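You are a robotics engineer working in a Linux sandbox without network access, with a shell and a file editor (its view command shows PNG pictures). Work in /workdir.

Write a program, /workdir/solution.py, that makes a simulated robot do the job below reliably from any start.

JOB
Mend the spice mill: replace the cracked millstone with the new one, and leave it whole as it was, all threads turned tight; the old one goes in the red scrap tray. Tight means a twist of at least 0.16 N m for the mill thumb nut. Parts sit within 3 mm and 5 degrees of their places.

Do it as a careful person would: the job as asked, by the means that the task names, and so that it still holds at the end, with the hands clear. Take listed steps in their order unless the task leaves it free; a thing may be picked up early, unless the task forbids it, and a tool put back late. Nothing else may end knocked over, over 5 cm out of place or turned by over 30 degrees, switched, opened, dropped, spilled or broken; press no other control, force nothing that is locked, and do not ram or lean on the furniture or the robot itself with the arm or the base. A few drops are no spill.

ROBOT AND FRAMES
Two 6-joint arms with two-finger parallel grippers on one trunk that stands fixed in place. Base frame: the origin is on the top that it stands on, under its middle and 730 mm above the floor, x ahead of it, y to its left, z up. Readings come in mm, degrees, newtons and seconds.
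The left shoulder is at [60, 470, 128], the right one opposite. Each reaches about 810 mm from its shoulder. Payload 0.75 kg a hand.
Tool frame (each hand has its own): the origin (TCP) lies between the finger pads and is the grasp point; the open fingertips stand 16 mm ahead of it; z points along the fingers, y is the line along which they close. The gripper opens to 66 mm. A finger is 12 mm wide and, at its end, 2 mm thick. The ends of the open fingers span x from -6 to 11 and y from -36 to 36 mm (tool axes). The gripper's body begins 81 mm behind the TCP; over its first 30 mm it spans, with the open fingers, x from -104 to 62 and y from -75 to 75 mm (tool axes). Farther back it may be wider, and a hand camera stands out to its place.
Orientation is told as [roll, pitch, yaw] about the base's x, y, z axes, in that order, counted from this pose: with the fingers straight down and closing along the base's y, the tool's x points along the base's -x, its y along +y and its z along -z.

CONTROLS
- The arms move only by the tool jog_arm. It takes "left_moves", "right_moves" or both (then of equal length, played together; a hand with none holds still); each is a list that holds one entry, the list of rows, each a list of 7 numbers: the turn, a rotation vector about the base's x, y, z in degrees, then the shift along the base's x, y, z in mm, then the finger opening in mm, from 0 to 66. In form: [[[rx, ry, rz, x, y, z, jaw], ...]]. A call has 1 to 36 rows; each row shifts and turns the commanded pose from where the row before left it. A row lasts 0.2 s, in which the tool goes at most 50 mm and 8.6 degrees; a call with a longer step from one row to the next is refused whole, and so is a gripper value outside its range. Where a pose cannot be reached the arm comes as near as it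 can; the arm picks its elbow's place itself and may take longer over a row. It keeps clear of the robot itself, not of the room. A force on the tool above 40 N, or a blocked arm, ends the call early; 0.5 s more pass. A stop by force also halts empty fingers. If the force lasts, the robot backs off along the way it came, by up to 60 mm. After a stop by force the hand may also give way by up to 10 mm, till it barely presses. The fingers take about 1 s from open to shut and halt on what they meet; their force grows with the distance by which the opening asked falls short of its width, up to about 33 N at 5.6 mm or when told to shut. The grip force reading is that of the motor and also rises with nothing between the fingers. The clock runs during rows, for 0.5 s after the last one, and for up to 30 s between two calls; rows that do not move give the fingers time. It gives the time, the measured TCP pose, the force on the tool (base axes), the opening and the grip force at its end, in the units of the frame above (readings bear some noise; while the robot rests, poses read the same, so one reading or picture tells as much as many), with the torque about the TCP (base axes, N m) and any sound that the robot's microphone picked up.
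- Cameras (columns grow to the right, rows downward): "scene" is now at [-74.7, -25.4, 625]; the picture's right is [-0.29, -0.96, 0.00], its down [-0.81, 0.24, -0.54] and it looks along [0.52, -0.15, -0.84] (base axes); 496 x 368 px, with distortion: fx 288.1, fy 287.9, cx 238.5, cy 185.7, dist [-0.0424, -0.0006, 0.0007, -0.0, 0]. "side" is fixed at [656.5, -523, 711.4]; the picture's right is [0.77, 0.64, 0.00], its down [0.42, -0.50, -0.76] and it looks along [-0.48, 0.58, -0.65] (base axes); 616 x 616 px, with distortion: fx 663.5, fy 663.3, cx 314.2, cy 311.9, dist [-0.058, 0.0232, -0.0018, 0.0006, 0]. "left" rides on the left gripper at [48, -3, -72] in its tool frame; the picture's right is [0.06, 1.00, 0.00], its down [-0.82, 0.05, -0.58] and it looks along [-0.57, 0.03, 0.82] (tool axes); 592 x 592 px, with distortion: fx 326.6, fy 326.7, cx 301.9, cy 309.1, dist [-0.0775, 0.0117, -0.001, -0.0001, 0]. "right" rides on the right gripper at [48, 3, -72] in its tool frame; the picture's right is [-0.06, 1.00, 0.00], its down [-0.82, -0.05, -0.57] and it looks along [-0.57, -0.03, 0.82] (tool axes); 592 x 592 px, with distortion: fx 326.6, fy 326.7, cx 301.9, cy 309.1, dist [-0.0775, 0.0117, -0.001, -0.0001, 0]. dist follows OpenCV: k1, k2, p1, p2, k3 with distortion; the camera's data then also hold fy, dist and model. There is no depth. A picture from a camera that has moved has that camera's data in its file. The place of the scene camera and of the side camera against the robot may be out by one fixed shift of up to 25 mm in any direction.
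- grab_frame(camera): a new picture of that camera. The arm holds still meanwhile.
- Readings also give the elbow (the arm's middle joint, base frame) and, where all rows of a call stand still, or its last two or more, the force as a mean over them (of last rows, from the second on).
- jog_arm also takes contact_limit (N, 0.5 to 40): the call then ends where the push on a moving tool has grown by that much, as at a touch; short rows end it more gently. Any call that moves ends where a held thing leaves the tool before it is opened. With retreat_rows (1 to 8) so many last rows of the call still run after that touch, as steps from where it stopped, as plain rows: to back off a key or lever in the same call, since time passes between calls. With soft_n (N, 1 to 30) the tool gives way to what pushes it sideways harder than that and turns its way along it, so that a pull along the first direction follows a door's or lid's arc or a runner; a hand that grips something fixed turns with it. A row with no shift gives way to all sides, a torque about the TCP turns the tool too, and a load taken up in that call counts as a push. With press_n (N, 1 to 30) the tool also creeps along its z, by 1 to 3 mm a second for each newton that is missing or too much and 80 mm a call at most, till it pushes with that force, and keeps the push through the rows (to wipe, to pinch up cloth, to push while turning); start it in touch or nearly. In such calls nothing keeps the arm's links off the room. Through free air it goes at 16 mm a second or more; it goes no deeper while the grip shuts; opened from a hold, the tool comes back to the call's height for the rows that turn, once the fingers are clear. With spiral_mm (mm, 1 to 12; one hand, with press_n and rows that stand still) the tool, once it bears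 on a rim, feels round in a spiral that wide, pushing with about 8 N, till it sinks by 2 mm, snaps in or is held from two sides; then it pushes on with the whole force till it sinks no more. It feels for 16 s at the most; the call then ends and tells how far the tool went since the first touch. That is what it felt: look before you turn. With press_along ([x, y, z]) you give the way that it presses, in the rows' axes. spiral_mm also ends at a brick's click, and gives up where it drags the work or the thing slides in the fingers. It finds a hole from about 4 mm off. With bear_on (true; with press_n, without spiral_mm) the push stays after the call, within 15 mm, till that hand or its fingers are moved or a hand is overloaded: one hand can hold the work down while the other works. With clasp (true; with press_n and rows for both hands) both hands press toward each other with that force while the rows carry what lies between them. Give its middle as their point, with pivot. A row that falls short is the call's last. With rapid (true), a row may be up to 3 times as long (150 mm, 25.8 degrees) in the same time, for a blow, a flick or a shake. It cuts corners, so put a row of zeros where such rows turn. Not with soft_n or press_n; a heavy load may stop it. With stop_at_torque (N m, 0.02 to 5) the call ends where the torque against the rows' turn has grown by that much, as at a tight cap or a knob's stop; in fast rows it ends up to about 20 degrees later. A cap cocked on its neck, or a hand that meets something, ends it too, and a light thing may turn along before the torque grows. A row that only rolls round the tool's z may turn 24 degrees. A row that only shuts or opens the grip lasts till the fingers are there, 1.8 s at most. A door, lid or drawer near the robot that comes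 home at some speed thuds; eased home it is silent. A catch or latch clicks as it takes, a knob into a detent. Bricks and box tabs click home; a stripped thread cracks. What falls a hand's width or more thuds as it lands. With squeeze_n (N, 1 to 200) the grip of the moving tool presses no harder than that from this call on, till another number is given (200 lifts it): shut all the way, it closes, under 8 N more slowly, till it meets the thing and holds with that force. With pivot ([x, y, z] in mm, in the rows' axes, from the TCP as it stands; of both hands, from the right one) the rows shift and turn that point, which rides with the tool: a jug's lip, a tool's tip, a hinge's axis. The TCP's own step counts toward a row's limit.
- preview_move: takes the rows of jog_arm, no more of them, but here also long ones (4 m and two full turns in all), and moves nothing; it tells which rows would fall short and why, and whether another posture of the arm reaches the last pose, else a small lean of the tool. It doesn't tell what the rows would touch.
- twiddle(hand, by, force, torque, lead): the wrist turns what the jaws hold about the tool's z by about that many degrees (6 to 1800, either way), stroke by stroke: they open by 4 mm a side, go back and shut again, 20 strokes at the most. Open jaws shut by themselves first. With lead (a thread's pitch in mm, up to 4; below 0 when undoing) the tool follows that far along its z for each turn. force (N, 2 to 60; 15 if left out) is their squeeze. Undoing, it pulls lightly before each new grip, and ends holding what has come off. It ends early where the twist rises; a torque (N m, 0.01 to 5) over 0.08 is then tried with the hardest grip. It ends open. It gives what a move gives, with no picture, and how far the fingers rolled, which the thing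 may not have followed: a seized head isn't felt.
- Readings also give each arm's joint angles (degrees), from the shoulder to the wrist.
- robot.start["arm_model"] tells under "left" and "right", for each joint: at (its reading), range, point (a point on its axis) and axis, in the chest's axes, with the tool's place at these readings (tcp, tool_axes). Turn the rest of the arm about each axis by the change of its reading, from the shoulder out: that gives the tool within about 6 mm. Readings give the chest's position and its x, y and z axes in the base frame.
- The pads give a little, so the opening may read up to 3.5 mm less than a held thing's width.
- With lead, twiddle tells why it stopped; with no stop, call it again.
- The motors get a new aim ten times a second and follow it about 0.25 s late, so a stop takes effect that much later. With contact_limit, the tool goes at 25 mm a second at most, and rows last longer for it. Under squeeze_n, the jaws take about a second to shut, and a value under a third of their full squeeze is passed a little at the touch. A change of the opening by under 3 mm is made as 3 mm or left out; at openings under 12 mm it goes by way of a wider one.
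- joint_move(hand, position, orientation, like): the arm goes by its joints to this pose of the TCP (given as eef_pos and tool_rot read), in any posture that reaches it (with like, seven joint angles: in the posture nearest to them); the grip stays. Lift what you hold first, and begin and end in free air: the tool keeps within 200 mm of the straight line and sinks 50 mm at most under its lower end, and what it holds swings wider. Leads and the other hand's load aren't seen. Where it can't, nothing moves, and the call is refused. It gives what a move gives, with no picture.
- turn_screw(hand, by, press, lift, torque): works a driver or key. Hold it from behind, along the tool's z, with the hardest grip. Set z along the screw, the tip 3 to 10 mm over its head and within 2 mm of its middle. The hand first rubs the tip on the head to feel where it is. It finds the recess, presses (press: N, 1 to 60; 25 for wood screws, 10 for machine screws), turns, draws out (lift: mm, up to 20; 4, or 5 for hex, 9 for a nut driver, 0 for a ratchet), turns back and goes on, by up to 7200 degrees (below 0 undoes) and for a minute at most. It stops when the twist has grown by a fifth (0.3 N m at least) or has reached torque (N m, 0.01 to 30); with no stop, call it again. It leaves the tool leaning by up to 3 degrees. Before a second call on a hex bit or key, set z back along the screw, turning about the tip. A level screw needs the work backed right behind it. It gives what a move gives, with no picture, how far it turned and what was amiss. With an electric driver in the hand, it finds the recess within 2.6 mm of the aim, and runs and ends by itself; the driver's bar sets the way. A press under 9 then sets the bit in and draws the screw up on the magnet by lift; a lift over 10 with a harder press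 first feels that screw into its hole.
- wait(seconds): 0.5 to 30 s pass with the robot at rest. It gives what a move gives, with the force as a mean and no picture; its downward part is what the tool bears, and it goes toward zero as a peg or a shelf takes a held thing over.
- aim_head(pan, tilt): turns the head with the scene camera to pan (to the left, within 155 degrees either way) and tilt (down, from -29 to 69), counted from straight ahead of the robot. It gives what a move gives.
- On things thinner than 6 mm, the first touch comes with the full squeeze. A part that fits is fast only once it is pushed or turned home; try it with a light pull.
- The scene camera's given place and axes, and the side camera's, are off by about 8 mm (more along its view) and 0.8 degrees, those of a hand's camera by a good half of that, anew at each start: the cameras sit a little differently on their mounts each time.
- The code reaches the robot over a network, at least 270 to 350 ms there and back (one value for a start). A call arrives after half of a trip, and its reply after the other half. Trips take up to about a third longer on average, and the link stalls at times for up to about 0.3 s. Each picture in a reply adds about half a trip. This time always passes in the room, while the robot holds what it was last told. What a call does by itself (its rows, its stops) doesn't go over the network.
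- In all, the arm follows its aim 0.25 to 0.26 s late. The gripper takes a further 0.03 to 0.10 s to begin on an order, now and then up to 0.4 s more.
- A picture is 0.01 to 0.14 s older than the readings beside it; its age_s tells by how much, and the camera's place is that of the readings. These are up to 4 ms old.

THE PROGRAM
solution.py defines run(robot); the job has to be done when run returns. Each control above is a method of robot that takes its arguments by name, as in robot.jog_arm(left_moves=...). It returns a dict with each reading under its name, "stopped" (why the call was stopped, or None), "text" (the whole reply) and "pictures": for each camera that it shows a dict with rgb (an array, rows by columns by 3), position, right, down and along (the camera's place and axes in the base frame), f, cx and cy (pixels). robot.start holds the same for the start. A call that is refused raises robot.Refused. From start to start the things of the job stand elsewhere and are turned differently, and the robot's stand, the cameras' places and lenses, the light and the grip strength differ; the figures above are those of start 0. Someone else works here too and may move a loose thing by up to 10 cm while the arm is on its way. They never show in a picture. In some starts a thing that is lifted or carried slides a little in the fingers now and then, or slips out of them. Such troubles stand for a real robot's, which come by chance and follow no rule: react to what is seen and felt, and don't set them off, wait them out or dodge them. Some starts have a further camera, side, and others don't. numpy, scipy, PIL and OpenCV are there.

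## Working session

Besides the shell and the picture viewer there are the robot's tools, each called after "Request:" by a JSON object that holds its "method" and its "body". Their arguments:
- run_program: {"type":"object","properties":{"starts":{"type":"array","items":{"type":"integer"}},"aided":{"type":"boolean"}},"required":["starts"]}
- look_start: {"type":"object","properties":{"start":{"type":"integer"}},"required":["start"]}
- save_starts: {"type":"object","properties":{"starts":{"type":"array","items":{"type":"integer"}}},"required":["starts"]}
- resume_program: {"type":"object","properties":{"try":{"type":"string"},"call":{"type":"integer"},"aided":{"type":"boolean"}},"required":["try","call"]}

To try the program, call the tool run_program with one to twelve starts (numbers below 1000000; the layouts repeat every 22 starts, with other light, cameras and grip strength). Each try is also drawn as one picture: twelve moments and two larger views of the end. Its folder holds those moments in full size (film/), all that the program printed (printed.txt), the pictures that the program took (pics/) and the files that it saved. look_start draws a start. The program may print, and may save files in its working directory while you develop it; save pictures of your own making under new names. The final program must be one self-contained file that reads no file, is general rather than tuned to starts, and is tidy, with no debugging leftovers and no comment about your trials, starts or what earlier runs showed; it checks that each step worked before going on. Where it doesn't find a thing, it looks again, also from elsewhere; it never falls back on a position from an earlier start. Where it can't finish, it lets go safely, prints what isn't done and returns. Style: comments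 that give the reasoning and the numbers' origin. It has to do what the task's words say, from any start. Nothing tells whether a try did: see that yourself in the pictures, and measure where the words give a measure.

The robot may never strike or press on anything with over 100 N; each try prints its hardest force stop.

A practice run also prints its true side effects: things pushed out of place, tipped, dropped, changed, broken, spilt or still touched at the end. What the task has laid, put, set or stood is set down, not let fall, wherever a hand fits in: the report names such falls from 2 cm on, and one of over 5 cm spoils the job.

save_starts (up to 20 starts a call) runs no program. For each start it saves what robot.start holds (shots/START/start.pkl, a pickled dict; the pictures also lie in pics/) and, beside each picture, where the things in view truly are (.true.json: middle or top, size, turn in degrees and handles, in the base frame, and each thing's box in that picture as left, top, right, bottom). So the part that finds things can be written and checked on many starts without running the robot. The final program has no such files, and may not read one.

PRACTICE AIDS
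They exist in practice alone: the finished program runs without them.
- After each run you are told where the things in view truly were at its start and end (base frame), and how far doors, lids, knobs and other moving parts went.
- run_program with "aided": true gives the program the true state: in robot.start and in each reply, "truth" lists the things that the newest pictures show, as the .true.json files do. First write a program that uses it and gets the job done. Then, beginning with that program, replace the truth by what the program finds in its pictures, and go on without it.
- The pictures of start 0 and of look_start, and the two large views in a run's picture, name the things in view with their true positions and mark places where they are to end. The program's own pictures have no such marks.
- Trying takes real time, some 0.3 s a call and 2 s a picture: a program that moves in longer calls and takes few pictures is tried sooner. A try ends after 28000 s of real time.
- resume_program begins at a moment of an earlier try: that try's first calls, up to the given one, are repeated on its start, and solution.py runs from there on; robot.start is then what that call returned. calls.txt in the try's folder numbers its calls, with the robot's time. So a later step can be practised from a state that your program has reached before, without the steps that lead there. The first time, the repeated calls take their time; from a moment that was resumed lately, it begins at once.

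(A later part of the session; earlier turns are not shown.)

```bash
cd /workdir && ls && ls src tmp | head -100 && wc -l src/*.py solution.py
```

```text
pics
runs
shots
solution.py
src
start0
tmp
src:
a_geom.py
b_shape.py
c_parts.py
d_view.py
e_hand.py
f_scene.py
g_job.py
h_astray.py
i_job.py

tmp:
a0.txt
a1.txt
any1.py
any2.py
any3.py
any4.py
any_024_start0.pkl
any_024_start1.pkl
any_024_start2.pkl
any_024_start4.pkl
anyd.py
anyp.py
ba.out
ba.py
ba2.py
ba3.py
base.py
cal1.pkl
cal1.py
cal2.py
col.py
ctl0.py
dev.py
drops.pkl
drops.py
e1.py
e2.py
e3.py
e4.py
e5.py
e6.py
e7.py
e8.py
e9.py
fing.py
fr.py
g1.out
g2.out
geo1.py
grab.py
harness.py
ident.py
ident2.py
ident3.py
j1.py
j2.py
j3.py
k1.py
k2.py
kin0.py
m.png
m1.png
m2.png
mk.py
mont.py
names.py
o.sh
p1.py
p2.py
p3.py
pcommon.py
raw.py
replay.py
rp1.py
s1.py
s2.py
s3.py
scenes.png
sides.png
smoke.py
som.py
som_021_start0.pkl
som_021_start1.pkl
som_021_start12.pkl
som_021_start13.pkl
som_021_start14.pkl
som_021_start2.pkl
som_021_start3.pkl
som_021_start5.pkl
som_021_start7.pkl
som_021_start9.pkl
spots.py
src_v1
src_v2
src_v3
src_v4
sub.py
t1.py
   100 src/a_geom.py
   185 src/b_shape.py
    76 src/c_parts.py
   194 src/d_view.py
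   336 src/e_hand.py
    76 src/f_scene.py
   498 src/g_job.py
   189 src/h_astray.py
   425 src/i_job.py
  2141 solution.py
  4220 total
```

```bash
cd /workdir && cat src/e_hand.py
```

```text
# --------------------------------------------------------------------------
# Arms.  The joints truly stand some degrees off their readings, so each hand
# learns these offsets, and its camera's seat, from its own pictures.
# --------------------------------------------------------------------------

OPEN = 66.0


def gap_between(start, end, point=(0, 0, 0)):
    """Shift of a point that rides with the pose, and the turn, from start to end."""
    return np.r_[carry(end, point) - carry(start, point), turn_vector(end[:3, :3] @ start[:3, :3].T)]


def eased(rows):
    """Shares of a move that starts and ends softly and at its fastest would take so many rows."""
    count = int(1.6 * rows) + 1
    return (1 - np.cos(np.pi * np.arange(1, count + 1) / count)) / 2


class Arm:
    """One arm's kinematics, from the robot's own model."""

    MOVING = [0, 1, 3, 4, 5, 6]   # waist, shoulder, elbow, forearm, wrist, roll

    def __init__(self, start, side):
        model = start['arm_model'][side]
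        chest = pose(start['chest position'], squared(np.transpose(start['chest axes'])))
        zero, points, axes = (np.array(model[key], float)[self.MOVING] for key in ('at', 'point', 'axis'))
        # The left arm is the right one's mirror image; here both count their turns alike.
        self.sense = np.where([1, 0, 0, 1, 0, 1], np.sign(axes[0, 2]), 1)
        self.zero, self.range = zero * self.sense, np.array(model['range'], float)[self.MOVING]
        self.points = carry(chest, points)
        self.axes = axes @ chest[:3, :3].T * (self.sense / length(axes))[:, None]
        self.tool = chest @ pose(model['tcp'], squared(np.transpose(model['tool_axes'])))
        self.shoulder = self.points[1]

    def forward(self, joints, point=(0, 0, 0)):
        """The tool's pose, and how a point of the tool moves with each joint."""
        at, points, axes = np.eye(4), [], []
        for place, axis, angle in zip(self.points, self.axes, joints - self.zero):
            points.append(carry(at, place))
            axes.append(at[:3, :3] @ axis)
            rotation = turn(axis * angle)
            at = at @ pose(place - rotation @ place, rotation)
        at = at @ self.tool
        return at, np.vstack([np.radians(np.cross(axes, carry(at, point) - points)).T, np.transpose(axes)])

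    def solve(self, goal, joints):
        for _ in range(25):
            at, slopes = self.forward(joints)
            step = np.linalg.solve(slopes.T @ slopes + 1e-4 * np.eye(6), slopes.T @ gap_between(at, goal))
            joints = joints + step / max(1.0, abs(step).max() / 25)
            if abs(step).max() < 1e-3:
                break
        return joints

    def posture(self, goal):
        """The elbow-up posture for a pose with the fingers more or less down."""
        waist = bearing(carry(goal, [0, 0, -200]) - self.shoulder)   # the wrist is 200 mm behind the TCP
        joints = self.solve(goal, np.array([waist, 15, 70, 0, 95, wrap(waist - bearing(-goal[:3, 0]))]))
        return np.r_[joints[:5], wrap(joints[5])]

    def stretch(self, goal):
        """From the shoulder to the wrist; the arm is straight at 605 mm."""
        return length(carry(goal, [0, 0, -200]) - self.shoulder)

    def reaches(self, goal):
        """Whether a pose leaves each joint 10 degrees from its stops and the wrist bent.
        With the elbow folded beyond 150 degrees, the gripper comes near the upper arm."""
        joints = self.posture(goal)
        return (self.stretch(goal) < 588 and abs(gap_between(self.forward(joints)[0], goal)).max() < 0.5
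                and joints[2] < 150 and joints[4] > 15
                and (abs(joints - self.range.mean(1)) < np.ptp(self.range, axis=1) / 2 - 10).all())

    def above(self, goal, height):
        """The pose raised, and changed as far as that needs: drawn in at the end of the
        arm's reach, and with the fingers tipped outwards where the wrist nears its stop."""
        at, outwards = raised(goal, height), bearing(goal[:3, 3] - self.shoulder)
        for _ in range(20 if height else 0):
            if self.stretch(at) > max(580, self.stretch(goal)):
                at = pose(-10 * heading(outwards)) @ at
            elif self.posture(at)[4] > 120:
                at = nudged(at, np.r_[0, 0, 0, -4 * heading(outwards + 90)], at[:3, 3])
        return at

    def stance(self, place, point, lean=0.0, roll=0.0):
        """The pose that brings a point of the tool to a place, with the fingers
        down but leaning away from the shoulder, and the last joint at 'roll'."""
        outwards = bearing(place - self.shoulder)
        rotation = turn(-lean * heading(outwards + 90)) @ turn((outwards - roll) * UP) @ FINGERS_DOWN
        return pose(place - rotation @ point, rotation)

    def lean_for(self, places, point):
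        """The least lean that keeps the elbow bent, and the wrist off its stop at 126 degrees, at all these places."""
        for lean in range(0, 45, 5):
            goals = [self.stance(place, point, lean) for place in places]
            if all(self.stretch(goal) < 575 and self.posture(goal)[4] < 116 for goal in goals):
                return lean
        return 45


class Hand:
    """An arm with its gripper and camera.  Poses are true ones, as far as known.

    A Kalman filter holds six joint offsets, the camera's shift and turn on its
    mount, and the mill's x, y and yaw, the one landmark that every look shares."""

    # Twice the spread that the task states: degrees for the joints, then mm and degrees.
    DOUBT = np.array([1.0, 1.2, 1.2, 2.5, 3.0, 2.5, 6, 6, 6, 0.5, 0.5, 0.5, 40, 40, 20])
    # A joint that reverses stands still for about 1.4 times this much of its command.
    SLACK = np.array([0.2, 0.9, 0.6, 0, 0.5, 0])

    def __init__(self, robot, side):
        self.robot, self.side, self.arm = robot, side, Arm(robot.start, side)
        self.state, self.spread = np.zeros(15), np.diag(self.DOUBT ** 2)
        self.joints = self.arm.zero
        self.note(robot.start)
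        self.aim = self.seen_from = self.joints
        self.mount = inverse(self.arm.forward(self.joints)[0]) @ View(robot.start['pictures'][side]).at
        self.goal = self.at            # where the last move was to end
        self.jaw = OPEN                # the opening asked for
        self.load = None               # the part that is held
        self.grip = None               # its pose in the tool frame
        self.handle = None             # its point between the pads
        self.held_width = None         # the opening with which it is held
        self.trained = False           # whether the offsets have been learnt
        self.scene_shift = np.zeros(3) # from the scene camera's places to this hand's
        self.course = np.zeros(6)      # the way each joint last ran
        self.adrift = True             # whether the command is only roughly known

    def note(self, reply):
        self.reply = reply
        rotation = Rotation.from_euler('xyz', reply[self.side + '_tool_rot'], degrees=True).as_matrix()
        self.joints = self.arm.solve(pose(reply[self.side + '_eef_pos'], rotation @ FINGERS_DOWN),
                                     np.array(reply[self.side + '_joint angles'])[Arm.MOVING] * self.arm.sense)
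        self.width = reply[self.side + '_width']
        self.force = np.array(reply[self.side + '_wrist_force'])
        self.twist = float(np.dot(reply[self.side + '_wrist_torque'], (rotation @ FINGERS_DOWN)[:, 2]))
        return reply

    def tool_for(self, state):
        return self.arm.forward(self.joints + state[:6])[0]

    def camera_for(self, state):
        return self.tool_for(state) @ nudged(self.mount, state[6:12], self.mount[:3, 3])

    @staticmethod
    def mill_for(state):
        return upright([*state[12:14], 0], state[14])

    @property
    def at(self):
        return self.tool_for(self.state)

    @property
    def mill(self):
        return self.mill_for(self.state)

    def expect_mill(self, at):
        """Forget where the mill stood and start again from this guess."""
        self.state[12:] = *at[:2, 3], yaw_of(at)
        self.spread[12:, :] = self.spread[:, 12:] = 0
        self.spread[12:, 12:] = np.diag(self.DOUBT[12:] ** 2)

    def loosen(self, by):
        """The mill may have been nudged by about this many mm and half as many degrees."""
        self.spread[12:, 12:] += np.diag(np.square([by, by, by / 2]))

    def look(self):
        view = View(self.robot.grab_frame(camera=self.side)['pictures'][self.side])
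        # The joints creep on a little after a move; the picture's pose is the newer reading.
        self.joints = self.arm.solve(view.at @ inverse(self.mount), self.joints)
        view.at = self.camera_for(self.state)
        view.blinds = [(Fingers(self.width + (2 if self.load else 0)), self.at)]
        return view

    def learn(self, view, shape, fit, expected, floor):
        """Update the filter with a fit whose pose should be expected(state).
        'floor' is the error of the fit that its spread does not show."""
        # The offsets change with posture: about 0.1 degree for each 10 of travel.
        travel = min(length((self.joints - self.seen_from)[:5]), 30)
        self.spread[:6, :6] += np.eye(6) * (0.02 + 0.006 * travel) ** 2
        self.seen_from = self.joints
        seen, middle = inverse(view.at) @ fit.at, shape.height / 2 * UP

        def misfit(state):
            return gap_between(self.camera_for(state) @ seen, expected(state), middle)

        state = self.state
        for _ in range(3):
            miss = misfit(state)
            slopes = np.column_stack([(misfit(state + 0.01 * step) - miss) / 0.01 for step in np.eye(15)])
            gain = self.spread @ slopes.T @ np.linalg.inv(
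                slopes @ self.spread @ slopes.T + fit.spread + np.diag(np.square(floor)))
            state = self.state - gain @ (miss + slopes @ (self.state - state))
        self.state, self.spread = state, (np.eye(15) - gain @ slopes) @ self.spread
        camera = self.camera_for(state)
        view.blinds = [(blind, camera @ inverse(view.at) @ at) for blind, at in view.blinds]
        view.at, fit.at = camera, camera @ seen

    def reset_aim(self):
        """Rows only tell steps; a move by joints gives the command a known value."""
        joints, self.adrift = self.joints, False
        try:
            self.note(self.robot.joint_move(hand=self.side, position=self.reply[self.side + '_eef_pos'],
                                            orientation=self.reply[self.side + '_tool_rot'],
                                            like=self.reply[self.side + '_joint angles']))
            self.aim = joints
        except self.robot.Refused:
            self.adrift = True   # close to the robot's body it finds no way; the estimate has to do

    def play(self, aims, **options):
        """Command these postures, one a row, with the present opening."""
        poses, lag = [self.arm.forward(self.aim)[0]], self.aim - self.joints
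        for aim in aims:
            step = aim - self.aim
            self.course = np.where(abs(step) > 0.03, np.sign(step), self.course)
            # A row may go 50 mm and 8.6 degrees, or 24 degrees if it only rolls.
            gap = gap_between(poses[-1], self.arm.forward(aim)[0])
            count = int(max(length(gap[:3]) / 47, length(gap[3:]) / (8.2 if step[:5].any() else 23))) + 1
            poses += [self.arm.forward(self.aim + step * (k + 1) / count)[0] for k in range(count)]
            self.aim = aim
        rows = [[*np.roll(gap_between(a, b), 3).tolist(), float(self.jaw)] for a, b in zip(poses, poses[1:])]
        for first in range(0, len(rows), 36):
            self.note(self.robot.jog_arm(**{self.side + '_moves': [rows[first:first + 36]]}, **options))
            if self.reply['stopped']:
                self.aim = self.joints   # a stop sets the command to the measured pose
                raise Trouble(self.reply['stopped'])
            if self.load and self.width < self.held_width - 2.5:
                raise Trouble(f'the {self.load.name} has slipped')
            if 'out of reach' in self.reply['text']:
                # The robot has changed the command to one that it can reach.
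                self.aim, self.adrift = self.joints + lag, True
                raise OutOfReach('the arm does not reach there')

    def sag(self, at):
        """The hand hangs 11 mm below its command at a reach of 470 mm, and that
        grows with the square of the reach."""
        return length((at[:3, 3] - self.arm.shoulder)[:2]) ** 2 / 20000

    def go(self, goal, pace=35.0):
        """A straight move through free air, eased at both ends, of at most 'pace' mm a row.
        Where the robot bends the way to keep clear of itself, the move goes on from there."""
        self.goal = goal
        for _ in range(3):
            if self.adrift:
                self.reset_aim()
            try:
                return self.play(self.way_to(raised(goal, self.sag(goal)), pace))
            except OutOfReach:
                dbg(' SHORT', gap_between(self.at, goal))
        if length((self.at - goal)[:3, 3]) > 30:
            raise OutOfReach('the arm does not reach there')
        self.reset_aim()

    def way_to(self, goal, pace):
        first, last = self.aim + self.state[:6], self.arm.posture(goal)
        start = self.arm.forward(first)[0]
        sweep = max(length(gap_between(start, goal)[3:]), abs(last[5] - last[0] - first[5] + first[0]))
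        aims = []
        for share in eased(max(length(goal[:3, 3] - start[:3, 3]) / pace, sweep / 7.5)):
            # The turn is blended by joints, so that the roll never passes its stop.
            joints = first + share * (last - first)
            place = start[:3, 3] + share * (goal[:3, 3] - start[:3, 3])
            aims.append(self.arm.solve(pose(place, self.arm.forward(joints)[0][:3, :3]), joints) - self.state[:6])
        return aims

    def roll(self, angle, pace=22.0, **options):
        """Turn the last joint alone; above zero is clockwise as seen from above."""
        self.play([self.aim + [0, 0, 0, 0, 0, share * angle] for share in eased(abs(angle) / pace)], **options)

    def step(self, goal, point=(0, 0, 0), gain=0.5, reverse=False):
        """One fine step, which also makes up a share of the last one's error.  The
        joints stick and slip by about 0.6 mm, so a gain near 1 would set them swinging.
        Turning a heavy joint back upsets the hand by a millimetre or two, so it keeps
        on the way it last ran unless the move itself leads back or it is far off."""
        at, slopes = self.arm.forward(self.joints + self.state[:6], point)
        onward = gap_between(self.goal, goal, point)
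        lacking, leading = (np.linalg.solve(slopes, gap) * self.course for gap in (gap_between(at, goal, point), onward))
        turning = lacking < -self.SLACK * np.where(reverse | (leading < -0.02), 0.4, 1.2)
        bound = np.where(turning, -self.course, self.course) * self.SLACK
        wanted = onward + gain * gap_between(at, self.goal, point)
        weights = 1 / np.array([0.25, 0.25, 0.5, 0.3, 0.3, 0.3])
        change = lsq_linear(slopes * weights[:, None], wanted * weights,
                            (np.where(bound > 0, 0, -8), np.where(bound < 0, 0, 8))).x
        rows, self.goal = int(length(slopes[:3] @ change) / 4) + 1, goal
        self.play([self.aim + bound * turning + change * (row + 1) / rows for row in range(rows)])

    def descend(self, goal, point, along=UP):
        """Bring the open fingers down in fine steps.  They may touch just short of
        the goal, and leaning ones, which are less well placed, a little sooner."""
        height, free = gap_between(goal, self.goal, point)[:3] @ along, min(self.force[2], 3)
        for left in (*np.linspace(height, 5, int(max(height - 1, 5) / 5.5) + 1)[1:], 2.5, 0):
            self.step(pose(left * along) @ goal, point)
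            behind = gap_between(self.goal, self.at, point)[2]
            if behind > 7 or (behind > 0.3 and self.force[2] > free + 8):
                self.shove([[0, 0, 1.5 + behind, 0, 0, 0]])
                if left + behind > 5 + 8 * length(along[:2]):
                    raise Trouble('the fingers have met something')
                return

    def rise(self, height, point=(0, 0, 0)):
        """Straight up: short steps while the joints reverse, then longer ones.  Their
        slack lets the hand lag by 8 mm; the heaviest part pulls with 8 N, the mill with 15."""
        start, risen = self.at, 0.0
        self.goal = start
        for stride in (3, 3, 4, 5, 7, *[11] * int(height / 10)):
            if risen < height:
                risen = min(height, risen + stride)
                self.step(raised(start, risen), point, reverse=True)
                dbg(' rise', risen, gap_between(self.goal, self.at, point), fz(self))
                if self.goal[2, 3] - self.at[2, 3] > (5 if self.force[2] < -13 else 18):
                    raise Trouble('the hand is held back')

    def shove(self, changes, point=(0, 0, 0)):
        """Move the command alone, by each of these changes from where it is now."""
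        command, aims = self.arm.forward(self.aim + self.state[:6])[0], [self.aim + self.state[:6]]
        for change in np.array(changes, float):
            aims.append(self.arm.solve(nudged(command, change, carry(command, point)), aims[-1]))
        self.play(np.array(aims[1:]) - self.state[:6])

    @property
    def hang(self):
        """How far the hand is below its command."""
        return self.arm.forward(self.aim)[0][2, 3] - self.arm.forward(self.joints)[0][2, 3]

    def aside(self, goal, share):
        """The pose drawn back towards the shoulder and round the waist."""
        outwards = bearing(goal[:3, 3] - self.arm.shoulder)
        return pose(share * (0.8 * heading(outwards + 90) - heading(outwards))) @ goal

    def set_jaw(self, opening, **options):
        self.jaw = float(np.clip(opening, 0, OPEN))
        self.play([self.aim], **options)
```

```bash
cd /workdir && cat src/i_job.py
```

```text
# --------------------------------------------------------------------------
# The job.
# --------------------------------------------------------------------------

PITCH = 1.25           # of the spindle's thread
THREAD_START = 160.6   # the height of the nut's underside at which it comes free: six turns up
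PATIENCE = 3600.0      # seconds after which trouble ends the job; without any it takes about 1400
TIGHT = 0.25           # N m above the free twist: half as much again as asked, a little less than as found


class Job(Recovery):

    def __init__(self, robot):
        super().__init__(robot)
        self.left = []   # the steps that are still to do

    # ---- Taking the mill apart ----

    def note_crank(self):
        """The way the crank points tells that of the six-sided keys under it as well."""
        self.use(self.nearest())
        for roll in (0, 65, -65):
            view = self.overlook(roll, 160)
            if self.see_mill(view, 3, [self.crank]) and self.see_on_mill(view, self.crank, range(0, 360, 10)):
                self.crank_yaw = yaw_of(self.crank.on_mill)
                for part in (self.old_stone, self.sleeve):
                    part.on_mill = upright(part.seat * UP, self.crank_yaw)
                return
        raise Trouble('the crank is not in view')

    def take(self, part, *places):
        """Get a part into the hand from wherever it is, in a way that suits these places."""
        hand = self.hand
        if hand.load is part:
            return
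        if part not in self.fitted:
            self.find_on_table(part)
            lean = self.lean(part, part.at[:3, 3], *places)
            if not self.handy(part, lean):
                part.lost = part.awkward = True
                raise Trouble(f'the {part.name} lies awkwardly')
            self.pick_up(part, lambda at: self.grasp(part, at, lean), self.hover(part))
            return
        dbg('TAKE OFF', part.name, self.lean(part, *places))
        if part is self.nut:
            self.undo_nut()
        else:
            self.grasp_on_mill(part, self.lean(part, *places))
        self.fitted.remove(part)
        hand.loosen(1.5)
        hand.rise(SPINDLE_TOP + 8 - (hand.at @ hand.grip)[2, 3], hand.grip[:3, 3])
        self.see_load()

    def set_aside(self, part):
        if part.hand:
            return
        # The nut and the crank need fingers that point straight down, which only the nearer arm can do.
        free = part in self.fitted and part not in (self.nut, self.crank) and not self.hand.load
        hand, place = self.free_spot(part, self.hands if free else [self.hand])
        self.use(hand)
        place = place + self.shift
        self.take(part, place)
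        if part is self.crank:
            place = place - 30 * heading(bearing(place - hand.arm.shoulder))   # its hub is at one end
        self.bring(raised(self.held_as(place), 16))
        self.set_down(place)

    def see_tray(self, view, within):
        fit = view.find(TRAY, self.tray, (within, within, 5, 2, 2, 10), within, (0, -15, 15, -30, 30), tries=5)
        dbg(' tray', fit.at[:3, 3], gap_between(self.tray, fit.at), fit.support, fit.count, tru('red scrap tray'))
        # A held stone leaves some 30 of the tray's 200 edge points in sight.
        if fit.support > 0.7 and fit.count > 15:
            self.tray = flat(fit.at)
        return fit.support > 0.7 or fit.count <= 15

    def find_tray(self):
        """Look at the tray from above; if it has been moved, search wider and from other sides."""
        if not self.hand.load:
            self.hand.jaw = OPEN
        for within, roll in ((30, 0), (120, 0), (120, 70), (120, -70)):
            view, before = self.look_at(self.tray[:3, 3] + 15 * UP, 160, roll), self.tray
            if self.see_tray(self.see_load() if self.hand.load else view, within) and self.tray is not before:
                return
        raise Trouble('the tray is not in view')

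    def place_in_tray(self):
        """The tray's middle, or at the end of the arm's reach its near end.
        The stone has 34 mm to spare each way along the tray and 24 mm across."""
        back = carry(inverse(self.tray), self.hand.arm.shoulder * [1, 1, 0])
        return carry(self.tray, np.clip(back * max(0, 1 - 680 / length(back)), (-22, -12, 0), (22, 12, 0)))

    def scrap(self, part):
        self.use(self.nearest(self.tray[:3, 3]))
        self.find_tray()
        aim = self.place_in_tray()
        self.take(part, aim)
        self.bring(raised(self.held_as(aim), 50))
        if not self.see_tray(self.see_load(), 10) or length(self.place_in_tray() - aim) > 12:
            raise Trouble('the tray has moved')
        self.see_tray(self.set_down(aim, TRAY_FLOOR), 20)
        dbg(' IN TRAY', (inverse(self.tray) @ part.at)[:3, 3], tilt_of(part.at))
        if (abs((inverse(self.tray) @ part.at)[:2, 3]) > (40, 30)).any() or tilt_of(part.at) > 8:
            raise Trouble(f'the {part.name} does not lie flat in the tray')

    # ---- Putting it together ----

    def carrier(self, part):
        """The loose part into or onto which this one has to fit."""
        return {self.sleeve: self.new_stone, self.hopper: self.hood, self.crank: self.sleeve}.get(part)

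    def seat_for(self, part):
        """The held part's pose over its seat, at the height zero."""
        mill, yaw, place, carrier = self.hand.mill, self.crank_yaw, np.zeros(3), self.carrier(part)
        if carrier and part.period:
            yaw += wrap(yaw_of(carrier.on_mill) - yaw, 60)
        if part in (self.hopper, self.crank):
            place = carry(carrier.on_mill, carrier.shape.height * UP) * [1, 1, 0]
        return self.held_as(carry(mill, place), yaw + yaw_of(mill), part.period, -ROLL * (part is self.nut))

    def wiggle(self, part, sizes):
        """Pressing lightly, feel about for the way in; True once the part sinks.  The arm
        is so soft that the part starts to slide only once the circle is some mm wide."""
        hand = self.hand
        mouth, start = hand.grip[:3, 3], (hand.at @ hand.grip)[2, 3]
        angles = np.arange(1, 17) * np.pi / 4
        for size in sizes:
            sway = np.sin(angles / 2) * (min(2 * size, 8) if part.period else 0)
            radius = np.r_[0.5, np.ones(13), 0.5, 0] * size
            hand.shove(np.column_stack([radius * np.cos(angles), radius * np.sin(angles), np.zeros((16, 3)), sway]), mouth)
            dbg(' wiggle', size, gap_between(hand.goal, hand.at, mouth), fz(hand), (hand.at @ hand.grip)[2, 3] - start)
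            if (hand.at @ hand.grip)[2, 3] < start - 0.9:
                return True
        return False

    def insert(self, part, at):
        """Lower the held part onto the mill; True if it has reached its seat."""
        hand = self.hand
        seat, guided = THREAD_START if part is self.nut else part.seat, part.tight[0] - 5
        for _ in range(8):
            if not self.lower(at, (*part.tight, seat), seat - 7, guided):
                raise Trouble(f'the {part.name} did not touch down')
            self.see_mill(self.see_load(), 2)
            now = inverse(hand.mill) @ hand.at @ hand.grip
            dbg(' held up at', now[:3, 3], np.degrees(now[:2, 2]), 'to seat', gap_between(self.seat_for(part), hand.at @ hand.grip), tru(part.name))
            if now[2, 3] < seat + (1.3 if part is self.nut else 3):
                part.on_mill = now
                return True
            if not self.wiggle(part, (1.5, 3) if now[2, 3] < guided else (1.5, 3, 4.5, 6)):
                return False
            hand.goal, at = hand.at, flat(hand.at @ hand.grip)
        return False

    def put_on(self, part):
        dbg('PUT ON', part.name)
        hand = self.hand
        hover = max(SPINDLE_TOP + 5, part.tight[0] + 9)
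        if part.shape in (STONE, HOOD):
            # These hide most of the mill, so it is first looked at from 85 mm round the waist.
            at = raised(self.seat_for(part), CLEAR + 8)
            swing = np.degrees(85 / length((at[:3, 3] - hand.arm.shoulder)[:2]))
            self.travel(nudged(at, np.r_[0, 0, 0, swing * UP], hand.arm.shoulder) @ inverse(hand.grip))
            view = self.see_load()
            if not any(self.see_mill(view, doubt) for doubt in (3, 15, 45)):
                raise Trouble('the mill is not in view')
        for attempt in range(8):
            aim = self.seat_for(part)
            self.bring(raised(aim, hover))
            view = self.see_load()
            if not any(self.see_mill(view, doubt) for doubt in (2, 15, 45)):
                raise Trouble('the mill is not in view')
            if part in (self.hopper, self.crank):
                self.see_on_mill(view, self.carrier(part))
            at = self.seat_for(part)
            if length((at - aim)[:2, 3]) > 5:
                continue
            # From the third try on, the aim goes round the measured place.
            if self.insert(part, pose(0.22 * (attempt > 1) * attempt * heading(137 * attempt)) @ at):
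                return
            hand.rise(hover + 3 - (hand.at @ hand.grip)[2, 3], hand.grip[:3, 3])
        raise Trouble(f'the {part.name} does not go on')

    def seated(self, part):
        """Whether the part was last seen in its place.  The loose crank droops by 6 degrees."""
        off, tilt = part.on_mill[:3, 3] - part.seat * UP, tilt_of(part.on_mill)
        swing = wrap(yaw_of(part.on_mill) - self.crank_yaw)
        dbg(' SEATED?', part.name, part in self.fitted, off, tilt, wrap(swing, part.period or 1))
        return (part in self.fitted and abs(off[2]) < 2.5 and length(off[:2]) < 3.5
                and (tilt < 9 and abs(swing) < 5 if part is self.crank else tilt < 4))

    def refit(self, part):
        self.use(self.nearest() if part is self.crank else part.hand or self.nearest(part.at[:3, 3]))
        hand = self.hand
        if self.seated(part):
            return
        self.take(part)
        self.put_on(part)
        self.ease_off()
        for _ in range(2 if part.period else 0):
            # Back to the way it pointed at first; the nut will drag it 2 degrees clockwise.
            lacking = wrap(self.crank_yaw + 1.5 - yaw_of(inverse(hand.mill) @ hand.at @ hand.grip), part.period)
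            if abs(lacking) > 1.2:
                hand.shove([[0, 0, 0, 0, 0, lacking]], hand.grip[:3, 3])
        part.on_mill = upright(part.seat * UP, yaw_of(inverse(hand.mill) @ hand.at @ hand.grip))
        self.fitted.append(part)
        self.let_go()
        hand.loosen(1.5)
        self.overlook()
        self.check_on_mill(part)
        if not self.seated(part):
            raise Trouble(f'the {part.name} does not sit in its place')

    # ---- The nut ----

    def regrip(self, roll, squeeze, height):
        """Open, wind the last joint to 'roll', come back onto the axis, and close again."""
        hand, nut = self.hand, self.nut
        self.open()
        hand.roll(roll - hand.aim[5])
        nut.on_mill = pose(height * UP)
        self.check_on_mill(nut)
        goal = hand.goal = hand.arm.stance(carry(hand.mill, (height + nut.hold) * UP), self.pad(nut), 0, roll)
        dbg(' regrip', gap_between(goal, hand.at, PAD), nut.on_mill[:3, 3], height)
        for tolerance in (1.1, 1.1, 1.3, 1.8, 2.2, 2.6):
            if length(gap_between(hand.at, goal, PAD)[:3] * [1, 1, 0.5]) > tolerance:
                hand.step(goal, PAD, reverse=True)
                dbg('  centre', gap_between(goal, hand.at, PAD))
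        self.close(nut, hand.mill @ nut.on_mill, squeeze)

    def undo_nut(self):
        """Ends with the nut free in the hand.  The last stroke spans the thread's end,
        so that the fingers never open round a nut that merely lies on the spindle."""
        hand, nut = self.hand, self.nut
        self.grasp_on_mill(nut, 0, 150)
        height = nut.on_mill[2, 3] if nut.on_mill[2, 3] > nut.seat + 1.5 else nut.seat
        hand.roll(-40, pace=4)   # it is tight over the first 30 degrees
        dbg(' break', hand.twist, hand.width, fz(hand), tru(nut.name))
        hand.roll(-250)
        height += PITCH * 290 / 360
        for _ in range(14):
            if height > THREAD_START + 0.2:
                before, free = hand.at[2, 3], hand.force[2]
                hand.rise(6, PAD)
                dbg(' pull', hand.at[2, 3] - before, hand.force[2] - free, fz(hand))
                if hand.force[2] > -9:
                    return
                hand.shove([[0, 0, -6, 0, 0, 0]])
            sweep = ROLL if height > THREAD_START - 1 else 145
            # A light grip lets the nut climb, and does not drag the mill about.
            self.regrip(sweep, 15, min(height, THREAD_START))
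            if nut.on_mill[2, 3] < height - 2:
                height = nut.on_mill[2, 3]
            hand.roll(-2 * sweep)
            height += PITCH * 2 * sweep / 360
            dbg(' stroke', hand.twist, fz(hand), tru(nut.name))
        raise Trouble('the nut does not come off')

    def start_nut(self):
        """Ends with the nut in the hand and on the thread; gives its height."""
        hand, nut = self.hand, self.nut
        if nut in self.fitted and nut.on_mill[2, 3] < THREAD_START - 1:
            self.grasp_on_mill(nut, 0, -150)
            return nut.on_mill[2, 3] - 0.7
        self.take(nut)
        self.put_on(nut)
        self.fitted.append(nut)
        hand.roll(ROLL - hand.aim[5], pace=12)
        dbg(' started', hand.twist, fz(hand), (hand.at @ hand.grip)[2, 3], tru(nut.name))
        height = THREAD_START - PITCH * 2 * ROLL / 360
        self.regrip(-150, 15, height)
        return height

    def do_up_nut(self):
        self.use(self.nearest())
        hand, nut = self.hand, self.nut
        height = self.start_nut()
        # Whole strokes down to a turn above the seat.  The count of turns is the
        # finer measure; the pictures tell whether the nut has followed them.
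        for stroke in range(12):
            left = (height - nut.seat) / PITCH * 360 - 360
            if left < 60:
                break
            hand.shove([[0, 0, -1, 0, 0, 0]])
            hand.roll(min(300, left))
            height -= PITCH * min(300, left) / 360
            dbg(' stroke', stroke, hand.twist, fz(hand), (hand.at @ hand.grip)[2, 3], tru(nut.name))
            self.regrip(-150, 15, height)
            height = max(height, nut.on_mill[2, 3] - 1.2)
        else:
            raise Trouble('the nut does not take the thread')
        hand.set_jaw(0, squeeze_n=200)
        self.tighten()
        hand.roll(-2)
        self.let_go()
        self.overlook()
        self.check_on_mill(nut)
        dbg(' NUT', nut.on_mill[:3, 3], tilt_of(nut.on_mill))
        if nut.on_mill[2, 3] > nut.seat + 2.5:
            raise Trouble('the nut is tight but not down')

    def tighten(self):
        """Turn on in small steps until the twist has grown by enough.  It grows by
        0.01 N m a degree, so a step of 18 degrees cannot overdo it."""
        hand, twists, strained = self.hand, [], 0
        for _ in range(90):
            # The roll joint's own friction reads as up to 0.07 N m.
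            free = np.clip(np.median(twists[:5]), -0.03, 0.09) if twists else 0.0
            load = twists[-1] - free if twists else 0.0
            strained += load > 0.8 * TIGHT
            if load > TIGHT or strained > 6:
                return
            if hand.aim[5] > ROLL - 18:
                self.regrip(-150, 200, self.nut.seat)
            hand.roll(18 if load < 0.05 else 3, pace=6)
            twists.append(-hand.twist)
            dbg(' tighten', hand.joints[5], hand.aim[5] - hand.joints[5], hand.twist, hand.width, fz(hand), tru(self.nut.name))
        raise Trouble('the nut does not come tight')

    # ---- From start to end ----

    def still_holds(self):
        """Whether the part is still in the fingers; the spindle between them reads under 11 mm."""
        try:
            return self.hand.width > 11 and bool(self.see_load())
        except Trouble:
            return False

    def get_clear(self):
        """After trouble: note a part that has slipped out, and bring the hand into free air."""
        hand = self.hand
        part = hand.load
        if part and part not in self.fitted and not self.still_holds():
            self.lose(part, hand.at @ hand.grip)
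            hand.load = None
        if part in self.fitted:
            hand.load = None
        if hand.hang < hand.sag(hand.at) - 5:
            hand.shove([[0, 0, hand.sag(hand.at) - hand.hang - 2, 0, 0, 0]])
        try:
            if hand.load:
                at = hand.at @ hand.grip
                on_spindle = length((at - hand.mill)[:2, 3]) < 20
                hand.rise(max(15, (SPINDLE_TOP + 8 - at[2, 3]) * on_spindle), hand.grip[:3, 3])
            else:
                hand.set_jaw(OPEN)
                hand.rise(20, PAD)
        except OutOfReach:
            hand.go(hand.aside(raised(hand.at, 40), 15), pace=10)

    def persist(self, step, *arguments):
        """Do a step; after trouble get clear, and try again from how things then stand."""
        for attempt in range(8):
            try:
                if attempt and self.hand:
                    self.get_clear()
                for part in self.parts:
                    if part.lost:
                        self.retrieve(part)
                return step(*arguments)
            except (Trouble, self.robot.Refused) as trouble:
                print(f'Trouble: {trouble}')
                dbg('TROUBLE', trouble)
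                if attempt == 7 or max(hand.reply['clock'] for hand in self.hands) > PATIENCE:
                    raise

    def crank_stayed(self):
        """The nut drags the crank along a little as it comes tight.  A second look settles a doubt."""
        for roll in (0, 65, -65):
            view = self.overlook(roll, 160)
            if self.see_mill(view) and self.see_on_mill(view, self.crank) and self.seated(self.crank):
                return True
        return False

    def work(self, *steps):
        """Work off some steps: each a description, a method and what that takes."""
        self.left = list(steps)
        while self.left:
            result = self.persist(*self.left[0][1:])
            del self.left[0]
        return result

    def mend(self):
        def taking_off(*parts):
            return [(f'take off the {part.name}', self.set_aside, part) for part in parts]

        def fitting(*parts):
            return [*((f'fit the {part.name}', self.refit, part) for part in parts),
                    ('turn the thumb nut tight', self.do_up_nut), ('check the crank', self.crank_stayed)]

        if self.work(('find the mill, the tray and the new millstone', self.find_things),
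                     ('note the way the crank points', self.note_crank),
                     *taking_off(self.nut, self.crank, self.hopper, self.hood, self.sleeve),
                     ('put the cracked millstone in the scrap tray', self.scrap, self.old_stone),
                     *fitting(self.new_stone, self.sleeve, self.hood, self.hopper, self.crank)):
            return
        self.nut.hand = None
        if not self.work(*taking_off(self.nut), *fitting(self.crank)):
            self.left = [('set the crank as it was',)]

    def withdraw(self, hastily):
        """Take the hands away.  A part that is still held is first stood on the table."""
        if hastily and self.hand:
            self.get_clear()
        if self.hand and self.hand.load:
            self.set_down_anyhow(self.free_spot(self.hand.load, [self.hand])[1] + self.shift)
        for hand in self.hands:
            self.rest(hand)


def run(robot):
    job = Job(robot)
    try:
        job.mend()
    except (Trouble, robot.Refused):
        print('Giving up.')
    for attempt in range(3):
        try:
            job.withdraw(hastily=bool(job.left or attempt))
            break
        except (Trouble, robot.Refused) as trouble:
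            print(f'Trouble: {trouble}')
    else:
        job.left.append(('take the hands away',))
    print('Not done: ' + '; '.join(step[0] for step in job.left) if job.left else 'The mill is mended.')
```

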